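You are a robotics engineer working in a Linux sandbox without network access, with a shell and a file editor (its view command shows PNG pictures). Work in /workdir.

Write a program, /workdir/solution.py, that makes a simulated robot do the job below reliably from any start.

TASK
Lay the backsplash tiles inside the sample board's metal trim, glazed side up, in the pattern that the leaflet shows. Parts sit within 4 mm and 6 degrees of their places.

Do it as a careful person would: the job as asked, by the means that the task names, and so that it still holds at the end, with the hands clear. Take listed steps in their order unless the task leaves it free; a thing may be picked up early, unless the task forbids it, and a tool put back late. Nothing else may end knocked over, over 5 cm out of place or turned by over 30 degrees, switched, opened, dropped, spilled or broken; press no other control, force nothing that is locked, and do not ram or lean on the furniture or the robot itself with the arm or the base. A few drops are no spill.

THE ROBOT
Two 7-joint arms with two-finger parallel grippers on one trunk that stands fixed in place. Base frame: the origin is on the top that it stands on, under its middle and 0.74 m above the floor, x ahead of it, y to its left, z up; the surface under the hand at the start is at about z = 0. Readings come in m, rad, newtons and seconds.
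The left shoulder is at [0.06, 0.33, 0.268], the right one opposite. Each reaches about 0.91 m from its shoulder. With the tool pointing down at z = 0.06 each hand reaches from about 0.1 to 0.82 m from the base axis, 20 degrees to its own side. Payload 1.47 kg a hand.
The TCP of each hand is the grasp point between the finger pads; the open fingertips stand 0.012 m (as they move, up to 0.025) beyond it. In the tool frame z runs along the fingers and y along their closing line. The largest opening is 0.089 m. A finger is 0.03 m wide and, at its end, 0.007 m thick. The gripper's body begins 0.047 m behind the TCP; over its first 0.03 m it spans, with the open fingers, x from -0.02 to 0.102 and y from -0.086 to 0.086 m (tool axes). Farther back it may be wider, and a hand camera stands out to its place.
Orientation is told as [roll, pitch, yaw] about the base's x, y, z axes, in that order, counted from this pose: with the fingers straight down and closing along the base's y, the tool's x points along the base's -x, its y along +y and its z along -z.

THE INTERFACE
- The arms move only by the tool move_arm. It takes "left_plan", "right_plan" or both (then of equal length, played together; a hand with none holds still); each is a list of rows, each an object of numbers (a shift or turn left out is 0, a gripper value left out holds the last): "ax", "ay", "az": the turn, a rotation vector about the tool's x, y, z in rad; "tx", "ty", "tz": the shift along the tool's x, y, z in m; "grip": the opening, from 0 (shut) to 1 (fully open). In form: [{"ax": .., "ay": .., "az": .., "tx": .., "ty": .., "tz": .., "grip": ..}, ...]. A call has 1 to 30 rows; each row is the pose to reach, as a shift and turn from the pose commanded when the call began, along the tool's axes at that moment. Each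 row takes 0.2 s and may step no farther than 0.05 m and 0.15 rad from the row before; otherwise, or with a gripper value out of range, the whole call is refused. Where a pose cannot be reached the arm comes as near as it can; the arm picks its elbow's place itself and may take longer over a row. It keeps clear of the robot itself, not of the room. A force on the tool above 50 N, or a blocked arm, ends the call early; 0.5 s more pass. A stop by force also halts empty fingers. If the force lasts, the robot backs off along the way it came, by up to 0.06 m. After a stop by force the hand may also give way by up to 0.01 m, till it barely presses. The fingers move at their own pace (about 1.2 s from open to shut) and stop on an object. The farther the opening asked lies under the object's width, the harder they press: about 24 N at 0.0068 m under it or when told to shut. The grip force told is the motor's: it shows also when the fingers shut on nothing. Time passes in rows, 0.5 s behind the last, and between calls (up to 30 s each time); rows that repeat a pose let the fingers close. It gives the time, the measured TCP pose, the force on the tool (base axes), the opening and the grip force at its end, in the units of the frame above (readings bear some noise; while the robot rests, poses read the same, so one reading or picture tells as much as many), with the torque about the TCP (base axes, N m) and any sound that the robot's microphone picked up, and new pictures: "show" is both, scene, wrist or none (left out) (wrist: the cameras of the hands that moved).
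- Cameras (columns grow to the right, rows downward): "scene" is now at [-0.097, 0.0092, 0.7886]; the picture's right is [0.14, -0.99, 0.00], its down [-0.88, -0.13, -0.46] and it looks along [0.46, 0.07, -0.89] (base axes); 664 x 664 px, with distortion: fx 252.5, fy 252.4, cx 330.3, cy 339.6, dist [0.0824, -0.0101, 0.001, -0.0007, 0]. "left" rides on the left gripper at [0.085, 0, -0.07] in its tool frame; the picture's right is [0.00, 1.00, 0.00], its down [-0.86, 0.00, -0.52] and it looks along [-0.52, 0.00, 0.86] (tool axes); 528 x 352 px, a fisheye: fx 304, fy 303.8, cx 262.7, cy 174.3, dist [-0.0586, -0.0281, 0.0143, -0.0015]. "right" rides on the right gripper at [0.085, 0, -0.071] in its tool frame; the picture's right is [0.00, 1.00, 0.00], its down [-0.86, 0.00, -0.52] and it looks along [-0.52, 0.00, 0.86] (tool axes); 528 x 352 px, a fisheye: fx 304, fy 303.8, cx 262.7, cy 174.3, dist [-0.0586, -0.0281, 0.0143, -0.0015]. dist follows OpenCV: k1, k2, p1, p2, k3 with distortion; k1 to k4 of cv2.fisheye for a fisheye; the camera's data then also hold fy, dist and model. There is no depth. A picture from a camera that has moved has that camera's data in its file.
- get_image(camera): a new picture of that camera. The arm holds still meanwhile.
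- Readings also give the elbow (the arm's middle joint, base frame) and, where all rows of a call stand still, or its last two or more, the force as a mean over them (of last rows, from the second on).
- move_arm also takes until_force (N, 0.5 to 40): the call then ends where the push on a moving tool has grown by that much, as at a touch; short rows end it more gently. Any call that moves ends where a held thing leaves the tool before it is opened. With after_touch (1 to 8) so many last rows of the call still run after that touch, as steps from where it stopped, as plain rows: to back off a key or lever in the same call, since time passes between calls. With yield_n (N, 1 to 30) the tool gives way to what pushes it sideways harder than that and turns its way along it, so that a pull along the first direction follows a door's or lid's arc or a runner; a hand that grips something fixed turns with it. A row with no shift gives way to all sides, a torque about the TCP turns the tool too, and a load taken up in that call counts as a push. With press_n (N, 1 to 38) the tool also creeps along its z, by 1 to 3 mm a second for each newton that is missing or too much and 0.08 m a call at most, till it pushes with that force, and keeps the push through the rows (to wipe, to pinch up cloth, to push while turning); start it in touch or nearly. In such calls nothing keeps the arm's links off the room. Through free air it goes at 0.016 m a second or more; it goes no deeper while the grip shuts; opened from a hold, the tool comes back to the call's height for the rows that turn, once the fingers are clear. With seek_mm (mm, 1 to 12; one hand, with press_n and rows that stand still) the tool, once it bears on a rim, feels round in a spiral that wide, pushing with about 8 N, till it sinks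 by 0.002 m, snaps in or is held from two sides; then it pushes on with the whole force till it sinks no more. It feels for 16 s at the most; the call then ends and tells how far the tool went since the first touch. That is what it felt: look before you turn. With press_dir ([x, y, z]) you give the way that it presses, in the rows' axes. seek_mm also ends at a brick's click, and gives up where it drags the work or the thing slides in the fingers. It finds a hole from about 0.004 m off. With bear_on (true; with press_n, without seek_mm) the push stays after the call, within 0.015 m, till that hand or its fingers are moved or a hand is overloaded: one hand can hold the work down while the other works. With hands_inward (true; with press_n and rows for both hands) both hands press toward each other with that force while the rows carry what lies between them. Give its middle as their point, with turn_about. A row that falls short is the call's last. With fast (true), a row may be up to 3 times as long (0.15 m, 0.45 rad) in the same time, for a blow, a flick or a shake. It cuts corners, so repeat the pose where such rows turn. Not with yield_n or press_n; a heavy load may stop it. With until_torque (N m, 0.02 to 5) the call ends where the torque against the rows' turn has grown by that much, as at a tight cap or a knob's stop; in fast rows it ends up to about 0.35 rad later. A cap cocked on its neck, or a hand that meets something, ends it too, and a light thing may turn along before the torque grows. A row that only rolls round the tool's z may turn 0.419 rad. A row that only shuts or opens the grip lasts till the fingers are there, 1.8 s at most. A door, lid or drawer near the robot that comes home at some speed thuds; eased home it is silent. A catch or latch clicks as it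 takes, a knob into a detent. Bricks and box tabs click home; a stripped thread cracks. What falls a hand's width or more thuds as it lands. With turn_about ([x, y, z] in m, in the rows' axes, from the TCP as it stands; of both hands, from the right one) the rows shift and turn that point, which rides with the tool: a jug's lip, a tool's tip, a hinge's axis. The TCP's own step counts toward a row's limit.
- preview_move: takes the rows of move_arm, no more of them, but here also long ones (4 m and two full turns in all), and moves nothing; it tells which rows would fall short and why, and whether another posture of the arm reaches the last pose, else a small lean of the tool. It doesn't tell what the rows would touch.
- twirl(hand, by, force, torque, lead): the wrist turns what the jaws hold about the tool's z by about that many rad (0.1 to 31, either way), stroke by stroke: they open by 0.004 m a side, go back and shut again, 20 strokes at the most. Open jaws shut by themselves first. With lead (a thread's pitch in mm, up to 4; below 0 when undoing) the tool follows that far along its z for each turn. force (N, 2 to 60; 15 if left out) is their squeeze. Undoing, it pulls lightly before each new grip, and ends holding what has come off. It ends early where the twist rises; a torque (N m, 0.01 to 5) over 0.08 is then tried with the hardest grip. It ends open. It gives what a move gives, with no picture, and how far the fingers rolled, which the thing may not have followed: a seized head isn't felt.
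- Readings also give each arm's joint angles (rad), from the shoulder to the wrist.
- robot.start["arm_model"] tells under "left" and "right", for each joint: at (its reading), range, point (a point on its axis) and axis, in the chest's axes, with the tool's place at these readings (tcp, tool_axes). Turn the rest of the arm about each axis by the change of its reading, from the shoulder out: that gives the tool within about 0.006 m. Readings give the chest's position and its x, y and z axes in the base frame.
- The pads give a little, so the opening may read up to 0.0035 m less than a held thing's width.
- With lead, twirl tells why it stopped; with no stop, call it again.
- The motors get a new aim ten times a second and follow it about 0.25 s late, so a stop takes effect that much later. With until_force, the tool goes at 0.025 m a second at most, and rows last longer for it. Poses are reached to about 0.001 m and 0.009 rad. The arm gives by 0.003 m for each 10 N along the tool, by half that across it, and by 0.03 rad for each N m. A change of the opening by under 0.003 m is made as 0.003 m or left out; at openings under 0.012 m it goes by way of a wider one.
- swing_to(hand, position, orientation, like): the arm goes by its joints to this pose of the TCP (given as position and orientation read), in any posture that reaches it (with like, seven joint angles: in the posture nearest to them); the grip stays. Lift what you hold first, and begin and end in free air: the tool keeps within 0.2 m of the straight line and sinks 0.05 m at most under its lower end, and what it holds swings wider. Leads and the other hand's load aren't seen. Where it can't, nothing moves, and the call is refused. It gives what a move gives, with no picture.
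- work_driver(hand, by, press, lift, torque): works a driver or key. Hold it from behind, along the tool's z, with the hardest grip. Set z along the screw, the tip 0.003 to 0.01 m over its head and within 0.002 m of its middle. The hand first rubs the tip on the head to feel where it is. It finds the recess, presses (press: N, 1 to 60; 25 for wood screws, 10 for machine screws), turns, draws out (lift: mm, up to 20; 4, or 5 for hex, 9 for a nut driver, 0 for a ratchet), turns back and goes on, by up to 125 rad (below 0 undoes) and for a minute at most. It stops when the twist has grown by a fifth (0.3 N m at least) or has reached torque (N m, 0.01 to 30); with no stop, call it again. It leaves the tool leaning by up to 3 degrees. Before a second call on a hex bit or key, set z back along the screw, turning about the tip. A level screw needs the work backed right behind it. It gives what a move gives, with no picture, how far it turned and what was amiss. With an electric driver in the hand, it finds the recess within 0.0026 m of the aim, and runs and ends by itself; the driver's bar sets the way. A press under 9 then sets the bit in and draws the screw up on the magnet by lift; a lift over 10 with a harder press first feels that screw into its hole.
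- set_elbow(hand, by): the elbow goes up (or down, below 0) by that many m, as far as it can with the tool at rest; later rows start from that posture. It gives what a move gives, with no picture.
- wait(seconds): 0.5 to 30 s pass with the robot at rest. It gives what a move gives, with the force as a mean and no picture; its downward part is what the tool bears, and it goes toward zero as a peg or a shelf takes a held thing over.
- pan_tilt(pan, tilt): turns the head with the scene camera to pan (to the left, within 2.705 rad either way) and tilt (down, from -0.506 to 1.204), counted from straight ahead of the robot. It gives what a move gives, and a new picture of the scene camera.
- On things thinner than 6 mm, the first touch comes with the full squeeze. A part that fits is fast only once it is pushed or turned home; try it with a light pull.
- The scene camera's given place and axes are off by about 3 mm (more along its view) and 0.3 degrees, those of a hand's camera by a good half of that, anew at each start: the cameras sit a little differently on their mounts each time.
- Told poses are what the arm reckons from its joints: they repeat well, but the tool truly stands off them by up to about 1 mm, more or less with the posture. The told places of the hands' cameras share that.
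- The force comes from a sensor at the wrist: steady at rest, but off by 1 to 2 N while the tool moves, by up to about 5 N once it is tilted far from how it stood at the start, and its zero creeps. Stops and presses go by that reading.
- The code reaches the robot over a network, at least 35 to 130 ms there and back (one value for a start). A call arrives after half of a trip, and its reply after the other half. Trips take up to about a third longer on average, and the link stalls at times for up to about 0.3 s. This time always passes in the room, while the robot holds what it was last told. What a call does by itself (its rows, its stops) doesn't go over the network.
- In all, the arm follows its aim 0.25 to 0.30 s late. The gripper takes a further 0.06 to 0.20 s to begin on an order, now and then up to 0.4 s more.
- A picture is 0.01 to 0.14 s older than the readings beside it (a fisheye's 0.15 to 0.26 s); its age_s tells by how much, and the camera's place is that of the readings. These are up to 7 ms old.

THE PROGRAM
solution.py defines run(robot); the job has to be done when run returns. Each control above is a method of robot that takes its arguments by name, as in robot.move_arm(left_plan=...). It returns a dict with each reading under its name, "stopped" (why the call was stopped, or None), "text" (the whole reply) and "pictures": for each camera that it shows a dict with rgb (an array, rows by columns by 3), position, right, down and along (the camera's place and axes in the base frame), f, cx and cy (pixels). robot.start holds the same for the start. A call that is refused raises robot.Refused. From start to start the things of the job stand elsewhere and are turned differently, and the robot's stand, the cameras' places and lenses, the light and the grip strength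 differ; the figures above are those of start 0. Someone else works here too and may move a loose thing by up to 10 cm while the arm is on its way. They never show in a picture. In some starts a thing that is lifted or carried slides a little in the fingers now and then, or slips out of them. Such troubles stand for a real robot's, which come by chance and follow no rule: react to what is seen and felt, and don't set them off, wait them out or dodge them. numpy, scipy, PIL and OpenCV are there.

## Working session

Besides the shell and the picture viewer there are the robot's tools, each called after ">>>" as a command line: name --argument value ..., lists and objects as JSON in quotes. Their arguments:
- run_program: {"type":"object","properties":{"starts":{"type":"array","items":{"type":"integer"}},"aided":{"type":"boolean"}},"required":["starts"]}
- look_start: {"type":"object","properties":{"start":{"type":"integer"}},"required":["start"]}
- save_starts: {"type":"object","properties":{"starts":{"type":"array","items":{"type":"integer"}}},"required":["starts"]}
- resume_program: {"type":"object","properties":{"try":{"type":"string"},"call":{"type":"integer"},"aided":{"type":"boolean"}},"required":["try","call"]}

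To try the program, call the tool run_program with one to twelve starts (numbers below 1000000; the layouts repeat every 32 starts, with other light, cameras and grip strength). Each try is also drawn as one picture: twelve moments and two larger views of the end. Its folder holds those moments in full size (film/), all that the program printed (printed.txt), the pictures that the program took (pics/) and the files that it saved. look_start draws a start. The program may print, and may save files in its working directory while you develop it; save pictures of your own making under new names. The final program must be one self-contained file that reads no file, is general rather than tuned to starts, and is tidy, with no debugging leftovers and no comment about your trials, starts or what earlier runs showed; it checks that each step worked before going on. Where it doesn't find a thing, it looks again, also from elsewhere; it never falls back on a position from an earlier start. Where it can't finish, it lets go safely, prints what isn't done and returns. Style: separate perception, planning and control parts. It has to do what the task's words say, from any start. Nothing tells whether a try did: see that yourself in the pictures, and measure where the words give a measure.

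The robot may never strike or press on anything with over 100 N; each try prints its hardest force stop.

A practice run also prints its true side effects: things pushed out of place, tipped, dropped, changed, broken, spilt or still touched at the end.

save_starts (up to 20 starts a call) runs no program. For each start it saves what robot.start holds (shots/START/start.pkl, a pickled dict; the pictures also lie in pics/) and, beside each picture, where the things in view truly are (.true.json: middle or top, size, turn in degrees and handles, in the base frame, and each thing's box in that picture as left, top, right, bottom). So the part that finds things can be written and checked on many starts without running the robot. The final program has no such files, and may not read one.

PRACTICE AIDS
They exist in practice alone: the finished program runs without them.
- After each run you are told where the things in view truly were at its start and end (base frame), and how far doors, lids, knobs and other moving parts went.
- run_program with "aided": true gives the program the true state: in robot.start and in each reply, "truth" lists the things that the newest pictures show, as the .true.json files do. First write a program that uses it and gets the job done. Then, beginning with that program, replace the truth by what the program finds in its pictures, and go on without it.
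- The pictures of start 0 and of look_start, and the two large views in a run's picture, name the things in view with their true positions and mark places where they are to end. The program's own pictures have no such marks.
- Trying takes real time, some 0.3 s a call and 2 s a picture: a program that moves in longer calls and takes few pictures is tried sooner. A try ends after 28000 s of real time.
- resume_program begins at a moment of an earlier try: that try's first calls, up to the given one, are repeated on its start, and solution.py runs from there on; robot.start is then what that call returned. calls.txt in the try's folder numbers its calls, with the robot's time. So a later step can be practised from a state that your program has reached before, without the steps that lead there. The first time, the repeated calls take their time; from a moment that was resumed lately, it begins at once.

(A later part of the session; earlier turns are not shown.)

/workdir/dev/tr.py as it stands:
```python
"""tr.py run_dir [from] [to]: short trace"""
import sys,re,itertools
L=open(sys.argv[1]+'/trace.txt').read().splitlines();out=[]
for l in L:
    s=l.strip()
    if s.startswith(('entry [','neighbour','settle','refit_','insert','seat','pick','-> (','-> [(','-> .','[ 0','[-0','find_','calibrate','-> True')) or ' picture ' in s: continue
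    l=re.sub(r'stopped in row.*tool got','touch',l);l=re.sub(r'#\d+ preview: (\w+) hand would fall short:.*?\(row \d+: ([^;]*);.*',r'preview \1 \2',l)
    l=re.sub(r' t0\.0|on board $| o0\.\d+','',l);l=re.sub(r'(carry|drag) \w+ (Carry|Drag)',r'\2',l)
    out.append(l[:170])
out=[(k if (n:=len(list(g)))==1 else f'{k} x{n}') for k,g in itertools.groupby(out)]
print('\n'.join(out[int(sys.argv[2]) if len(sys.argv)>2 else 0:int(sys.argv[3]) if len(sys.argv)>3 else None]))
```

```bash
cd /workdir; mkdir -p keep/r15; for d in runs/015_start*; do s=${d##*start}; cp -r $d keep/r15/$s; rm -rf keep/r15/$s/film; done; python3 dev/tr.py keep/r15/12 | grep -v "set_elbow\|swing_to" | cut -c1-190 | grep -A22 "^fill 7"; tail -5 keep/r15/12/trace.txt | cut -c1-300; tail -4 keep/r15/12/calls.txt | cut -c1-200
```

```text
fill 7
 Carry left white(352.1 262.3 12.0 | 96.68)q0.97 hold(0.0 0.0 18.6 | -90.00) c0.00 to(190.4 -36.8 32.0 | 85.36) slot 7
   update white (352.1 262.3 12.0 | 96.68) -> white(353.4 263.1 12.0 | 96.01)q0.89 
   #295 stop: touch [0.3535, 0.2638, 0.0325] F [0.5, -0.4, -0.4] T [0.05, 0.06, 0.01] w 0.0636 []
   update white (353.4 263.1 12.0 | 96.01) -> white(353.2 262.8 12.0 | 96.05)q0.89 
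 Carry left white(353.2 262.8 12.0 | 96.05)q0.97 hold(0.0 12.0 18.6 | -90.00) c0.18 to(190.4 -36.8 32.0 | 85.36) slot 7
   update white (353.2 262.8 12.0 | 96.05) -> white(353.2 262.9 12.0 | 95.96)q0.96 
   #301 stop: touch [0.3413, 0.262, 0.032] F [0.3, -0.1, 0.4] T [0.03, 0.06, 0.01] w 0.0636 []
   update white (353.2 262.9 12.0 | 95.96) -> white(353.0 263.0 12.0 | 95.98)q0.88 
 Carry left white(353.0 263.0 12.0 | 95.98)q0.97 hold(0.0 -12.0 18.6 | -90.00) c0.18 to(190.4 -36.8 32.0 | 85.36) slot 7
   update white (353.0 263.0 12.0 | 95.98) -> white(353.2 262.7 12.0 | 96.00)q0.90 
   #307 stop: touch [0.3652, 0.2638, 0.0321] F [0.6, -0.3, 0.5] T [0.05, 0.07, 0.02] w 0.0636 []
   update white (353.2 262.7 12.0 | 96.00) -> white(353.2 262.9 12.0 | 95.98)q0.90 
 Carry left white(353.2 262.9 12.0 | 95.98)q0.97 hold(0.0 24.0 18.6 | -90.00) c0.36 to(190.4 -36.8 32.0 | 85.36) slot 7
   update white (353.2 262.9 12.0 | 95.98) -> white(353.2 262.9 12.0 | 96.00)q0.95 
   #313 stop: touch [0.3301, 0.2604, 0.0321] F [0.3, 0.2, 0.3] T [0.04, 0.01, 0.01] w 0.0636 []
   update white (353.2 262.9 12.0 | 96.00) -> white(353.0 263.0 12.0 | 96.06)q0.86 
 Carry left white(353.0 263.0 12.0 | 96.06)q0.97 hold(0.0 -24.0 18.6 | -90.00) c0.36 to(190.4 -36.8 32.0 | 85.36) slot 7
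   update white (353.0 263.0 12.0 | 96.06) -> white(353.3 263.0 12.0 | 95.99)q0.73 
   #319 stop: touch [0.3769, 0.2662, 0.0324] F [0.5, 0.0, -0.2] T [0.0, 0.07, 0.01] w 0.0636 []
   update white (353.3 263.0 12.0 | 95.99) -> white(353.5 262.9 12.0 | 95.98)q0.81 
 Carry left white(353.5 262.9 12.0 | 95.98)q0.97 hold(0.0 0.0 18.6 | 90.00) c0.00 to(190.4 -36.8 32.0 | 85.36) slot 7
   update white (353.5 262.9 12.0 | 95.98) -> white(352.9 264.0 12.0 | 96.17)q0.92 
   #348 picture left t 471.8
   update white (353.3 263.8 12.0 | 95.98 t0.0) -> white(353.3 263.9 12.0 | 96.18 t0.0)q0.81 on board 
   #349 stop: stopped in row 9 (left hand): the force on the tool changed by as much as was asked; the commanded pose now lies on the row's line, as far along as the tool got [0.3777, 0.2656, 0.032] F [0.6, -0.2, -0.4] T [0.03, 0.07, 0.0] w 0.0636 []
   #351 picture left t 475.9
   update white (353.3 263.9 12.0 | 96.18 t0.0) -> white(353.1 263.7 12.0 | 96.20 t0.0)q0.91 on board 
349 474.8 s move_arm
350 475.9 s move_arm
351 476.1 s get_image
352 482.8 s move_arm
```

View /workdir/runs/015_start12/film.png

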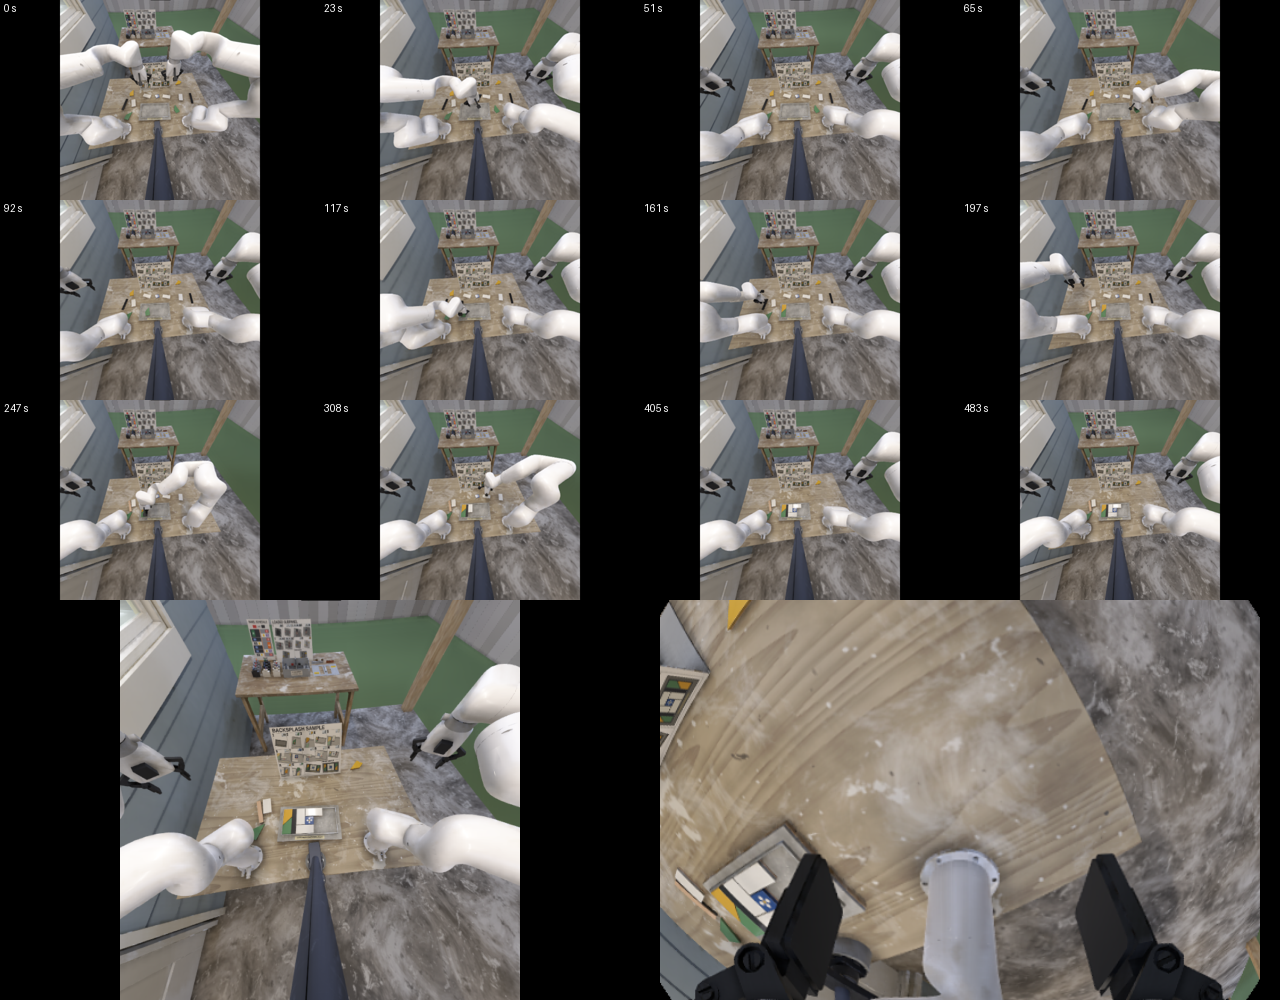

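```bash
cd /workdir && wc -l dev/p[0-9]*.py && ls keep/r15 keep/r15/12 && cat dev/p1_model.py
```

```text
  281 dev/p1_model.py
  303 dev/p2a_core.py
  235 dev/p2b_find.py
   77 dev/p2c_close.py
  182 dev/p3a_paths.py
  300 dev/p3b_steps.py
  131 dev/p4a_arm.py
  475 dev/p4b_job.py
 1984 total
keep/r15:
1
10
11
12
14
15
2
4
5
6
7
8

keep/r15/12:
calls.txt
film.png
log.json
pics
printed.txt
solution.py
start.pkl
trace.txt
"""Lays the backsplash tiles into the sample board, in the leaflet's pattern and order.

Parts: the job's geometry, perception (pictures to poses), planning (poses to
grasps and paths) and control (moving the arms and checking each step).
Lengths are in m, angles in rad, poses are 4 x 4 matrices in the base frame.
"""
from collections import namedtuple
from dataclasses import dataclass, field, replace
from itertools import product

import cv2
import numpy as np
from scipy.ndimage import gaussian_filter1d, map_coordinates
from scipy.optimize import linprog
from scipy.spatial.transform import Rotation
from scipy.special import expit

# ----------------------------------------------------------------------------
# Geometry of the job and of the robot
# ----------------------------------------------------------------------------


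def box(x0, y0, x1, y1):
    return np.array([[x0, y0], [x1, y0], [x1, y1], [x0, y1]])


# A tile's frame lies on its glazed face, with y along its length.
THICKNESS = 0.012
GLAZE_DEPTH = 0.009
EASED_BY = (0.0003, 0.0008)
ANGLED = np.array([[-0.0245, -0.0491], [0.0245, -0.0491], [0.0245, 0.0491], [-0.0245, 0.0001]])
Kind = namedtuple("Kind", "outline middle width grips symmetry")
KINDS = {
    "green": Kind(ANGLED, (0.0027, -0.0109), 0.049, (-0.016, -0.026, -0.007, -0.001), 1),
    "yellow": Kind(ANGLED, (0.0027, -0.0109), 0.049, (-0.016, -0.026, -0.007, -0.001), 1),
    "liner": Kind(box(-0.012, -0.0745, 0.012, 0.0745), (0, 0), 0.024, (0, 0.015, -0.015, 0.03, -0.03), 2),
    "white": Kind(box(-0.0245, -0.0495, 0.0245, 0.0495), (0, 0), 0.049, (0, 0.012, -0.012, 0.024, -0.024), 2),
    "flower": Kind(box(-0.0245, -0.0245, 0.0245, 0.0245), (0, 0), 0.049, (0,), 4),
}

# The board's frame lies on the table under the middle of the trim, the label toward -y.
PLATE = box(-0.1743, -0.1104, 0.1743, 0.0984)
TRIM_INSIDE = box(-0.151, -0.0762, 0.151, 0.0762)
TRIM_OUTSIDE = box(-0.154, -0.0794, 0.154, 0.0794)
TRIM_BARS = [box(-0.154, -0.0794, 0.154, -0.0762), box(-0.154, 0.0762, 0.154, 0.0794),
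             box(-0.154, -0.0794, -0.151, 0.0794), box(0.151, -0.0794, 0.154, 0.0794)]
LABEL = box(-0.0798, -0.1047, 0.0798, -0.0867)
PLATE_TOP = 0.020
TRIM_SHOULDER = 0.0277
TRIM_TOP = 0.029
LAID_TOP = PLATE_TOP + THICKNESS

# The leaflet's steps in their order. "snug" is a small shift that saves play for later tiles.
Slot = namedtuple("Slot", "kind x y yaw snug")
PATTERN = [
    Slot("green", -0.125, -0.0254, 0.0, (0.0, -0.0012)),
    Slot("yellow", -0.125, 0.0254, np.pi, (-0.0008, 0.0005)),
    Slot("liner", -0.0875, 0.0, 0.0, (-0.0010, 0.0)),
    Slot("white", -0.050, 0.025, 0.0, (-0.0012, 0.0010)),
    Slot("white", -0.025, -0.050, np.pi / 2, (-0.0012, -0.0008)),
    Slot("flower", 0.0, 0.0, 0.0, (-0.0012, -0.0008)),
    Slot("white", 0.025, 0.050, np.pi / 2, (-0.0014, 0.0010)),
    Slot("white", 0.050, -0.025, 0.0, (-0.0014, 0.0)),
    Slot("liner", 0.0875, 0.0, 0.0, (-0.0017, 0.0)),
    Slot("yellow", 0.125, -0.0254, 0.0, (0.0007, -0.0012)),
    Slot("green", 0.125, 0.0254, np.pi, (0.0, 0.0)),
]

# The leaflet's frame lies in the middle of its foot: x to the reader's right, y away from them.
LEAFLET_WIDTH = 0.42
LEAFLET_LENGTH = 0.303
LEAFLET_LEAN = np.radians(30)
LEAFLET_PLAN_AT = (0.139, 0.048)
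LEAFLET_PLAN_SCALE = 0.315
LEAFLET_DEPTH = 0.195

# Where things are looked for, and the robot's own parts that stand on the table.
SEARCHED = box(-0.06, -0.8, 0.78, 0.8)
TRUNK_RADIUS = 0.022
TRUNK_FOOT_RADIUS = 0.06
ARM_FOOT_RADIUS = 0.066

# How far the fingertips stand beyond the TCP, by opening.
TIP_OPENINGS = [0.0, 0.024, 0.036, 0.049, 0.055, 0.062, 0.076, 0.089]
TIP_REACHES = [0.0244, 0.0252, 0.0245, 0.0231, 0.0220, 0.0207, 0.0169, 0.0122]
FULL_OPENING = 0.089
HAND_CAMERA = np.array([0.085, 0.0, -0.07])
TOOL_DOWN = np.diag([-1.0, 1.0, -1.0])


def tip_reach(opening):
    return float(np.interp(opening, TIP_OPENINGS, TIP_REACHES))


def frame(position=(0, 0, 0), turn=(0, 0, 0)):
    """The pose with this position and this rotation (a rotation vector or a matrix)."""
    pose = np.eye(4)
    pose[:3, :3] = turn if np.ndim(turn) == 2 else Rotation.from_rotvec(turn).as_matrix()
    pose[:3, 3] = position
    return pose


def flat(x, y, z=0.0, yaw=0.0):
    return frame((x, y, z), (0, 0, yaw))


def hand_pose(position, heading, lean=(0.0, 0.0, 0.0)):
    """Fingers down and the hand's camera toward the heading, then leant by a rotation vector."""
    return frame(position, lean) @ flat(0, 0, 0, heading + np.pi) @ frame(turn=TOOL_DOWN)


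def heading_and_lean(tool):
    axis = np.cross([0, 0, -1.0], tool[:3, 2])
    lean = axis / np.sinc(tilt_of(tool) / np.pi)
    return yaw_of(frame(turn=-lean) @ tool), lean


def turn_between(a, b):
    return Rotation.from_matrix(a[:3, :3].T @ b[:3, :3]).as_rotvec()


def blend(a, b, share):
    return shifted(a @ frame(turn=share * turn_between(a, b)), share * (b[:3, 3] - a[:3, 3]))


def inverse(pose):
    return frame(-pose[:3, :3].T @ pose[:3, 3], pose[:3, :3].T)


def shifted(pose, shift):
    return frame(pose[:3, 3] + shift, pose[:3, :3])


def apply(pose, points):
    return np.asarray(points) @ pose[:3, :3].T + pose[:3, 3]


def at_height(outline, z):
    return np.column_stack([outline, np.full(len(outline), z)])


def footprint(pose, outline):
    return apply(pose, at_height(outline, 0.0))[:, :2]


def yaw_of(pose):
    return float(np.arctan2(pose[1, 0], pose[0, 0]))


def tilt_of(pose):
    return float(np.arccos(min(1.0, abs(pose[2, 2]))))


def wrap(angle, period=2 * np.pi):
    return (angle + period / 2) % period - period / 2


def distance(a, b):
    return float(np.linalg.norm(a[:2, 3] - b[:2, 3]))


def sides(outline):
    """Start, end and outward normal of each side of a counter-clockwise outline."""
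    ends = np.roll(outline, -1, axis=0)
    along = ends - outline
    along /= np.linalg.norm(along, axis=1, keepdims=True)
    return outline, ends, np.column_stack([along[:, 1], -along[:, 0]])


def outside_by(outline, points):
    """How far points lie outside a convex outline (below 0: inside)."""
    starts, _, normals = sides(outline)
    return (points[..., :2] @ normals.T - (starts * normals).sum(axis=1)).max(axis=-1)


def gap_between(a, b, shifts=np.zeros(2)):
    """Width of the best separating strip between convex outlines (below 0: they overlap), a being shifted."""
    def one_way(p, q, moved):
        starts, _, normals = sides(p)
        return ((q @ normals.T).min(axis=0) - (starts * normals).sum(axis=1) + moved @ normals.T).max(axis=-1)
    return np.maximum(one_way(a, b, -shifts), one_way(b, a, shifts))


def inset(outline, by):
    starts, _, normals = sides(outline)
    levels = (starts * normals).sum(axis=1) - by
    return np.array([np.linalg.solve(normals[[i - 1, i]], levels[[i - 1, i]]) for i in range(len(outline))])


def disc(centre, radius):
    angles = np.arange(12) * np.pi / 6
    return np.asarray(centre) + radius * np.column_stack([np.cos(angles), np.sin(angles)])


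def rim_points(outline, step):
    return np.vstack([np.linspace(a, b, int(np.linalg.norm(b - a) / step) + 1, endpoint=False)
                      for a, b, _ in zip(*sides(outline))])


def area_points(outline, step):
    low, high = outline.min(axis=0), outline.max(axis=0)
    low = low + (high - low) % step / 2
    grid = np.mgrid[low[0]:high[0]:step, low[1]:high[1]:step].reshape(2, -1).T
    return grid[outside_by(outline, grid) < 1e-9]


def slot_pose(slot, shift=(0.0, 0.0)):
    return flat(slot.x + shift[0], slot.y + shift[1], LAID_TOP, slot.yaw)


def alike_poses(kind, pose):
    """The poses in which a tile of this kind covers the same place."""
    symmetry = KINDS[kind].symmetry
    return [pose @ flat(0, 0, 0, 2 * np.pi * turn / symmetry) for turn in range(symmetry)]


def nearest_alike(kind, pose, near):
    return min(alike_poses(kind, pose), key=lambda alike: abs(wrap(yaw_of(alike) - yaw_of(near))))


@dataclass(eq=False)
class Tile:
    """A tile, with the holds and the number of drags that were tried on it."""
    kind: str
    pose: np.ndarray
    quality: float = 1.0
    holds: list = field(default_factory=list)
    drags: int = 0

    @property
    def outline(self):
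        return footprint(self.pose, KINDS[self.kind].outline)

    @property
    def corners(self):
        outline = KINDS[self.kind].outline
        return apply(self.pose, np.vstack([at_height(outline, 0.0), at_height(outline, -THICKNESS)]))

    @property
    def top(self):
        return float(self.corners[:, 2].max())


Solid = namedtuple("Solid", "outline top")


@dataclass
class Scene:
    """What is known to stand on the table. "laid" holds the laid tiles' poses on the board, by slot."""
    board: np.ndarray
    leaflet: np.ndarray
    table: np.ndarray
    feet: list
    loose: list = field(default_factory=list)
    laid: dict = field(default_factory=dict)

    def laid_tiles(self):
        return [Tile(PATTERN[index].kind, self.board @ pose) for index, pose in self.laid.items()]

    def laid_outlines(self, without=None):
        """The laid tiles' outlines in the board's frame."""
        return [Tile(PATTERN[index].kind, pose).outline for index, pose in self.laid.items() if index != without]

    def supports(self, without=None):
        """What a tile can lie on, apart from the table."""
        return ([Solid(footprint(self.board, PLATE), PLATE_TOP)]
                + [Solid(footprint(self.board, bar), TRIM_TOP) for bar in TRIM_BARS]
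                + [Solid(tile.outline, tile.top) for tile in self.laid_tiles() + self.loose if tile is not without])

    def uprights(self):
        stand = footprint(self.leaflet, box(-LEAFLET_WIDTH / 2, 0, LEAFLET_WIDTH / 2, LEAFLET_DEPTH))
        outlines = [stand, disc((0, 0), TRUNK_FOOT_RADIUS), *(disc(foot, ARM_FOOT_RADIUS) for foot in self.feet)]
        return [Solid(outline, LAID_TOP) for outline in outlines]

    def solids(self, without=None):
        return self.supports(without) + self.uprights()

    def on_board(self, tile):
        return gap_between(tile.outline, footprint(self.board, TRIM_INSIDE)) < 0 and tile.top > PLATE_TOP
```

```bash
cd /workdir && cat dev/p4b_job.py
```

```text
# ----------------------------------------------------------------------------
# Control: the job
# ----------------------------------------------------------------------------


class CannotFinish(Exception):
    pass


class Job:
    STEPS_PER_SLOT = 10

    def __init__(self, robot):
        self.link = Link(robot)
        self.arms = {side: Arm(self.link, side) for side in ("left", "right")}
        self.chains = {side: arm.chain for side, arm in self.arms.items()}
        self.head_mount = np.eye(4)
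        self.woods = {}
        self.boards = {}
        self.scene = None
        self.at_work = None

    # Moving about

    def travel(self, arm, goal, height=TRAVEL_HEIGHT, body=HAND, **options):
        """Takes a hand to a pose on a free path, and tells whether it got there."""
        legs = route(arm.chain, self.scene, arm.pose, goal, height, body)
        arm.raise_elbow()
        arrived = legs is not None and not arm.follow(legs, **options)
        arm.raise_elbow()
        return arrived

    def park(self, arm):
        rest = arm.chain.rest
        there = np.linalg.norm((arm.pose - rest)[:3, 3]) < 0.02
        if not there and (self.scene is None or not self.travel(arm, rest, opening=FULL_OPENING)):
            arm.go(raised(arm.pose, 0.3), opening=FULL_OPENING)
            arm.swing(rest)
        elif arm.is_twisted:
            arm.swing(rest)

    def use(self, side):
        """The arm of this side with its elbow up, and with the other one out of its way."""
        for arm in self.arms.values():
            if arm.name != side or arm.is_twisted:
                self.park(arm)
        self.at_work = side
        self.arms[side].raise_elbow()
        return self.arms[side]

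    # Looking

    def look(self, arm=None, masked=False):
        """A new view from a hand's camera, or from the head's."""
        camera = arm.name if arm else "scene"
        view = View(self.link.picture(camera), arm.mount if arm else self.head_mount)
        if arm:
            view.hide_fingers(arm.pose, arm.opening)
        if masked:
            self.mask(view)
        if camera not in self.woods:
            self.woods[camera] = wood_colour(view)
        view.wood = self.woods[camera]
        return view

    def mask(self, view):
        for arm in self.arms.values():
            view.hide_arm(arm.bones)
        if self.scene:
            view.hide_leaflet(self.scene.leaflet)

    def peek(self, point, z=0.16, side=None):
        """A view of a point of the table from a hand's camera, or None if no hand gets there."""
        def nearness(name):
            return self.chains[name].polar(point)[0] - 0.2 * (name == self.at_work)

        for name in [side] if side else sorted(self.arms, key=nearness):
            arm = self.use(name)
            for pose in lookouts(arm.chain, self.scene, point, z):
                legs = route(arm.chain, self.scene, arm.pose, pose)
                if legs and arm.can_follow(legs, FULL_OPENING) and self.travel(arm, pose, opening=FULL_OPENING):
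                    return self.look(arm, masked=True)
        return None

    def overview(self):
        """Views of the whole table, with both arms out of the way."""
        for arm in self.arms.values():
            self.park(arm)
        return [self.look(arm, masked=True) for arm in (None, *self.arms.values())]

    def find_fixtures(self, views):
        """Finds the board and the leaflet, if need be with the head turned another way."""
        board, leaflet = find_board(views[:1]), find_leaflet(views[0])
        for pan, tilt in ((0.0, 1.0), (0.3, 1.15), (-0.3, 1.15)):
            if board is None or leaflet is None:
                self.link.call("pan_tilt", pan=pan, tilt=tilt)
                views[0] = self.look(masked=True)
                board = find_board(views) if board is None else board
                leaflet = find_leaflet(views[0]) if leaflet is None else leaflet
        if board is None or leaflet is None:
            raise CannotFinish("the board wasn't found" if board is None else "no leaflet with the known plan was found")
        return board, leaflet

    def calibrate(self, arm):
        """Looks at the empty board from three sides, which tells where the hand's camera really sits."""
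        arm.mount = np.eye(4)
        views = []
        for z, spin in ((0.2, 1.6), (0.11, 0.0), (0.2, -1.6)):
            poses = [arm.chain.pose_over(self.scene.board[:3, 3], z + up, spin) for up in (0.0, 0.04, 0.08)]
            pose = next((pose for pose in poses if hand_room(self.scene, pose) > 0.025), None)
            if pose is not None and self.travel(arm, pose, opening=FULL_OPENING):
                views.append(self.look(arm))
        fit = calibrate_hand(views, self.scene.board) if len(views) > 1 else None
        if fit is None or fit.quality < 0.6:
            return False
        arm.mount = fit.mount
        self.scene.board = self.boards[arm.name] = levelled(fit.pose, 0.0)
        return True

    def survey(self):
        for _ in range(3):
            views = self.overview()
            board, leaflet = self.find_fixtures(views)
            self.scene = Scene(board, leaflet, find_table(views[0]), [chain.base for chain in self.chains.values()])
            if all(self.calibrate(self.use(side)) for side in self.arms):
                break
        else:
            raise CannotFinish("the board couldn't be measured")
        self.park(self.arms[self.at_work])
        self.head_mount = self.head_mount @ calibrate_head(self.look(masked=True), self.scene.board)
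        leaflet = find_leaflet(self.look())
        self.scene.leaflet = self.scene.leaflet if leaflet is None else leaflet
        self.note_tiles(self.overview(), also_on_board=False)

    def update_board(self, view, about, others=(), landmarks=False):
        """Measures the board, starting from where the working arm's readings had it. Tells whether it is there."""
        known = self.boards[self.at_work]
        board = refit_board(view, replace(self.scene, board=known), about, others, landmarks)
        if board is None:
            return False
        if np.abs(footprint(board, TRIM_INSIDE) - footprint(known, TRIM_INSIDE)).max() > 0.003:
            self.move_board(board)
        self.scene.board = board
        return True

    def move_board(self, board):
        motion = board @ inverse(self.boards[self.at_work])
        self.boards = {side: motion @ pose for side, pose in self.boards.items()}
        self.scene.board = board

    def view_of_board(self, about, z=0.17):
        """A view of a point of the board from above. The board is looked for anew if it isn't there."""
        for _ in range(3):
            view = self.peek(apply(self.scene.board, (*about, 0)), z)
            if view and self.update_board(view, about):
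                return view
            board = find_board(self.overview())
            if board is not None:
                self.move_board(max(board_yaws(board), key=lambda pose: pose[:2, 0] @ self.scene.board[:2, 0]))
        raise CannotFinish("the board isn't where it was, and wasn't found again")

    def missing(self):
        """How many tiles of each kind are neither laid nor known to lie about."""
        counts = dict.fromkeys(KINDS, 0)
        for index, slot in enumerate(PATTERN):
            counts[slot.kind] += index not in self.scene.laid
        for tile in self.scene.loose:
            counts[tile.kind] -= 1
        return counts

    def note_tiles(self, views, also_on_board=True):
        """Adds the missing tiles that these views show to the loose ones."""
        wanted = self.missing()
        kinds = [kind for kind in wanted if wanted[kind] > 0]
        candidates = []
        for view in views:
            reach = 0.1 + view.origin[2] * (0.85 if view.fisheye else 2.0)
            middle = (view.origin + view.pose[:3, 2] * view.origin[2] * 0.7)[:2]
            low, high = np.maximum(middle - reach, self.scene.table[0]), np.minimum(middle + reach, self.scene.table[2])
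            candidates += spot_tiles(view, kinds, box(*low, *high), self.scene, also_on_board)
        self.scene.loose += choose_tiles(candidates, wanted, self.scene.loose + self.scene.laid_tiles())

    def search(self, kind, near=None):
        """Looks for a missing tile: near where it was, then over the whole table, then from more places."""
        count = self.missing()[kind]
        places = [(0.3, 0.0), (0.2, 0.2), (0.2, -0.2), (0.45, 0.35), (0.45, -0.35), (0.15, 0.5), (0.15, -0.5),
                  (0.5, 0.0), (0.6, 0.5), (0.6, -0.5), (0.05, 0.15), (0.05, -0.15)]
        looks = [lambda: [self.peek(near, 0.2)]] * (near is not None) + [self.overview]
        for look in looks + [lambda place=place: [self.peek(np.array(place), 0.22)] for place in places]:
            self.note_tiles([view for view in look() if view])
            if self.missing()[kind] < count:
                return True
        return False

    def lose(self, tile, near):
        self.scene.loose.remove(tile)
        known = len(self.scene.loose)
        self.search(tile.kind, near)
        for found in self.scene.loose[known:]:
            if found.kind == tile.kind:
                found.holds, found.drags = list(tile.holds), tile.drags

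    def update(self, view, tile, shift=0.009, turn=0.12):
        """Measures a loose tile anew near where it is thought to be, and tells whether it is there."""
        found = locate_tile(view, tile.kind, tile.pose, self.scene.supports(tile), shift, turn)
        if found.quality > LEAST_QUALITY:
            tile.pose = found.pose
        return found.quality > LEAST_QUALITY

    def update_or_search(self, view, tile, **reach):
        if view is None or not self.update(view, tile, **reach):
            self.lose(tile, tile.pose[:3, 3])
            return False
        return True

    # Handling a tile

    def is_holding(self, arm, tile):
        return abs(arm.opening - KINDS[tile.kind].width) < 0.004 and arm.reading("grasp_force") > 5

    def pick(self, arm, tile, grasp):
        """Grips a tile where it lies. Returns its pose in the tool's frame, or None."""
        planned, width = tile.pose, KINDS[tile.kind].width
        if not self.travel(arm, look_pose(planned @ grasp.hold), opening=grasp.opening):
            tile.holds.append(grasp.hold)
            return None
        view = self.look(arm)
        if not self.update_or_search(view, tile):
            return None
        for other in self.scene.loose:
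            if other is not tile and gap_between(other.outline, tile.outline) < 0.04:
                self.update(view, other)
        grip = tile.pose @ grasp.hold
        if finger_room(grip, grasp.opening, width, self.scene.solids(tile)) < 0.001 or hand_room(self.scene, grip) < 0.002:
            return None
        tile.holds.append(grasp.hold)
        if not arm.follow([[shifted(grip, (0, 0, 0.012))], [grip]], step=0.005, until_force=4):
            arm.settle(grip, 0.0007, 2)
            arm.grip(0.0)
            if self.is_holding(arm, tile):
                error = apply(inverse(grip), arm.pose[:3, 3]) * (1, 0, 1)
                return inverse(grasp.hold @ frame(error))
            arm.grip(grasp.opening)
        arm.go(look_pose(grip))
        self.update_or_search(self.look(arm), tile)
        return None

    def set_down(self, arm, tile, held, target):
        """Sets the held tile on the table, or on whatever it meets first, and lets go."""
        tool = target @ inverse(held)
        height = carry_height(self.scene, tile, inverse(held))
        self.travel(arm, raised(tool, height), height, loaded_hand(tile.kind, held), step=0.03)
        if self.is_holding(arm, tile):
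            arm.go(tool, step=0.005, until_force=3)
        tile.pose = arm.pose @ held
        arm.grip(KINDS[tile.kind].width + 0.01)
        arm.go(raised(arm.pose, 0.13))
        tile.pose = resting_pose(tile.kind, tile.pose, self.scene.supports(tile))
        self.update_or_search(self.look(arm), tile)

    def measure_hold(self, arm, tile, held, slot):
        """Measures the held tile and the board in one picture. Returns the tile's pose in the tool's frame."""
        view = self.look(arm)
        pose = refit_held(view, tile.kind, arm.pose @ held)
        if pose is None or not self.update_board(view, PATTERN[slot][1:3], [Tile(tile.kind, pose)], landmarks=True):
            return None
        return inverse(arm.pose) @ pose

    def insert(self, arm, tile, held, slot):
        """Lowers the held tile into its slot. Returns its pose in the tool's frame, and whether it is in."""
        width = KINDS[tile.kind].width
        blocked = []
        for _ in range(6):
            measured = self.measure_hold(arm, tile, held, slot) if self.is_holding(arm, tile) else None
            if measured is None:
                break
            held = measured
            entry = self.scene.board @ entry_pose(self.scene, slot, blocked)
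            tool = release_pose(nearest_alike(tile.kind, entry, arm.pose @ held), held, width)
            lift = (tool @ held)[2, 3] - LAID_TOP
            if tilt_of(tool) > 0.15 or lift > TRIM_TOP - PLATE_TOP - 0.001:
                break
            over = shifted(tool, (0, 0, THICKNESS - lift + 0.003))
            if not arm.go(over, step=0.005, until_force=3):
                arm.settle(over)
                arm.go(tool, step=0.002, until_force=2.5)
                if arm.pose[2, 3] < tool[2, 3] + 0.0016:
                    return held, True
                blocked.append(inverse(self.scene.board) @ arm.pose @ held)
            arm.go(shifted(arm.pose, (0, 0, 0.012)), step=0.006)
        return held, False

    def seat(self, arm, tile, held, slot):
        """Slides the held tile to its place within the slot, lets go, and feels and looks how it lies."""
        width = KINDS[tile.kind].width
        measured = self.measure_hold(arm, tile, held, slot) if self.is_holding(arm, tile) else None
        held = held if measured is None else measured
        place = nearest_alike(tile.kind, self.scene.board @ seat_pose(slot), arm.pose @ held)
        arm.settle(release_pose(place, held, width))
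        tile.pose = levelled(arm.pose @ held, LAID_TOP)
        arm.grip(width + 0.008)
        touch = hand_pose((*arm.pose[:2, 3], LAID_TOP + tip_reach(0.0)), heading_and_lean(arm.pose)[0])
        arm.go(shifted(touch, (0, 0, 0.013)))
        arm.grip(0.0)
        lies_flat = self.feel(arm, touch) and arm.touches_laid_face
        arm.follow([[raised(touch, 0.125)]], step=0.025, opening=FULL_OPENING)
        self.take_stock(self.look(arm), tile, slot if lies_flat else None)

    def feel(self, arm, touch):
        """Lowers the shut fingertips, and tells whether they met something."""
        return bool(arm.go(shifted(touch, (0, 0, -0.007)), step=0.003, until_force=2.5))

    def carry(self, arm, step):
        tile = step.tile
        held = self.pick(arm, tile, step.grasp)
        if held is None:
            return
        source = tile.pose
        height = carry_height(self.scene, tile, inverse(held))
        hover = raised(step.target @ inverse(held), height)
        arm.go(shifted(arm.pose, (0, 0, 0.014)), step=0.007)
        arrived = self.is_holding(arm, tile) and self.travel(arm, hover, height, loaded_hand(tile.kind, held), step=0.03)
        inserted = False
        if arrived and step.slot is not None:
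            held, inserted = self.insert(arm, tile, held, step.slot)
        if inserted:
            self.seat(arm, tile, held, step.slot)
        elif not self.is_holding(arm, tile):
            near = (arm.pose @ held)[:3, 3]
            arm.go(raised(arm.pose, TRAVEL_HEIGHT))
            self.lose(tile, near)
        elif step.slot is None:
            self.set_down(arm, tile, held, step.target)
        else:
            self.set_aside(arm, tile, held, source)
            self.check_board()

    def set_aside(self, arm, tile, held, source):
        """Sets the held tile where it came from, or on a free place if it came off the board."""
        places = [source] if abs(source[2, 3] - THICKNESS) < 0.002 else []
        for place in places + free_places(self.scene, tile, arm.pose):
            if strain(arm.chain, self.scene, place @ inverse(held)) is not None:
                return self.set_down(arm, tile, held, place)
        return self.set_down(arm, tile, held, levelled(arm.pose @ held, THICKNESS))

    def drag(self, arm, step):
        """Slides a tile with the shut fingertips pressed on its face."""
        tile, planned = step.tile, step.tile.pose
        tile.drags += 1
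        view = self.peek(planned[:3, 3], 0.14, arm.name) if step.slot is None else None
        if view and not self.update_or_search(view, tile):
            return
        touch = shifted(step.touch, (tile.pose - planned)[:3, 3])
        if not self.travel(arm, raised(touch, touch[2, 3] + 0.025), opening=0.0):
            return
        lies_flat = False
        if self.feel(arm, touch):
            goal = shifted(step.end, (touch - step.touch)[:3, 3])
            arm.rub(goal)
            if step.slot is not None and not arm.touches_laid_face:
                arm.feel_round()
            tile.pose = shifted(tile.pose, (*(step.shift + (arm.pose - goal)[:2, 3]), 0))
            lies_flat = arm.touches_laid_face
        arm.go(shifted(arm.pose, (0, 0, 0.035)), step=0.015)
        self.take_stock(self.peek(tile.pose[:3, 3], 0.14, arm.name), tile, step.slot if lies_flat else None)

    # Checking laid tiles

    def take_stock(self, view, tile, slot):
        """Looks at a tile that was let go. With a slot, it was felt to lie flat there and counts as laid."""
        if slot is None or view is None:
            self.update_or_search(view, tile, shift=0.012, turn=0.3)
            return
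        self.scene.loose.remove(tile)
        self.scene.laid[slot] = levelled(inverse(self.scene.board) @ tile.pose, LAID_TOP)
        self.update_board(view, PATTERN[slot][1:3])
        for other, pose in self.scene.laid.items():
            if other != slot and distance(pose, self.scene.laid[slot]) < 0.1:
                self.confirm(view, other, 0.0015)
        self.check_tile(view, slot)

    def confirm(self, view, slot, shift):
        """Measures a laid tile anew. Tells whether it is in its place, or None if it isn't seen."""
        pose = refit_laid(view, self.scene, slot, shift)
        if pose is not None and is_in_place(slot, pose):
            self.scene.laid[slot] = blend(self.scene.laid[slot], pose, 0.7)
        return None if pose is None else is_in_place(slot, pose)

    def feels_laid(self, tile):
        step = self.first_feasible(cheapest(touches(self.scene, self.chains, tile, np.zeros(2)), 9))
        if step is None:
            return False
        arm = self.arms[step.side]
        over = raised(step.touch, step.touch[2, 3] + 0.025)
        lies_flat = self.travel(arm, over, opening=0.0) and self.feel(arm, step.touch) and arm.touches_laid_face
        arm.go(raised(arm.pose, over[2, 3]))
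        return lies_flat

    def check_tile(self, view, slot):
        """A laid tile that isn't in its place, by this view, a second one or touch, counts as loose again."""
        if self.confirm(view, slot, 0.003):
            return
        verdict = self.confirm(self.view_of_board(PATTERN[slot][1:3], 0.14), slot, 0.006)
        tile = Tile(PATTERN[slot].kind, self.scene.board @ self.scene.laid[slot])
        if not (self.feels_laid(tile) if verdict is None else verdict):
            del self.scene.laid[slot]
            self.scene.loose.append(tile)
            self.update_or_search(self.peek(tile.pose[:3, 3], 0.14), tile)

    def check_board(self):
        for x, slots in ((-0.07, range(6)), (0.07, range(6, len(PATTERN)))):
            if x < 0 or any(slot in self.scene.laid for slot in slots):
                view = self.view_of_board((x, 0.0))
                for slot in self.scene.laid.keys() & slots:
                    self.check_tile(view, slot)

    # The job as a whole

    def first_feasible(self, steps):
        """The first of these steps that its arm can go through, with that arm made ready."""
        for step in steps:
            arm = self.use(step.side)
            legs = whole_path(arm.chain, self.scene, arm.pose, step)
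            if legs and arm.can_follow(legs, 0.0 if isinstance(step, Drag) else step.grasp.opening):
                return step
        return None

    def fill(self, slot):
        kind = PATTERN[slot].kind
        for _ in range(self.STEPS_PER_SLOT):
            if slot in self.scene.laid:
                return
            if not any(tile.kind == kind for tile in self.scene.loose) and not self.search(kind):
                raise CannotFinish(f"no {kind} tile was found")
            step = self.first_feasible(next_steps(self.scene, self.chains, slot, self.at_work))
            if step is None:
                self.scene.loose = []
                self.note_tiles(self.overview())
            else:
                (self.drag if isinstance(step, Drag) else self.carry)(self.arms[step.side], step)
        if slot not in self.scene.laid:
            raise CannotFinish(f"the {kind} tile of step {slot + 1} couldn't be laid")

    def do(self):
        self.survey()
        for _ in range(4):
            for slot in range(len(PATTERN)):
                self.fill(slot)
            self.check_board()
            if len(self.scene.laid) == len(PATTERN):
                return
        raise CannotFinish("the tiles didn't stay in their places")

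    def withdraw(self):
        """Sets down whatever a hand still holds, and parks both arms."""
        for arm in self.arms.values():
            if arm.opening > 0.01 and arm.reading("grasp_force") > 5:
                arm.go(shifted(arm.pose, (0, 0, 0.03 - arm.pose[2, 3])), step=0.005, until_force=3)
                arm.grip(arm.opening + 0.01)
            self.park(arm)


def run(robot):
    job = Job(robot)
    try:
        job.do()
        print("All tiles are laid.")
    except (CannotFinish, robot.Refused) as trouble:
        laid = job.scene.laid if job.scene else {}
        left = ", ".join(f"{index + 1} ({slot.kind})" for index, slot in enumerate(PATTERN) if index not in laid)
        print(f"Not done: {trouble}. Tiles not laid: {left or 'none'}.")
    try:
        job.withdraw()
    except robot.Refused as trouble:
        print(f"Not done: the arms couldn't be parked: {trouble}")
```

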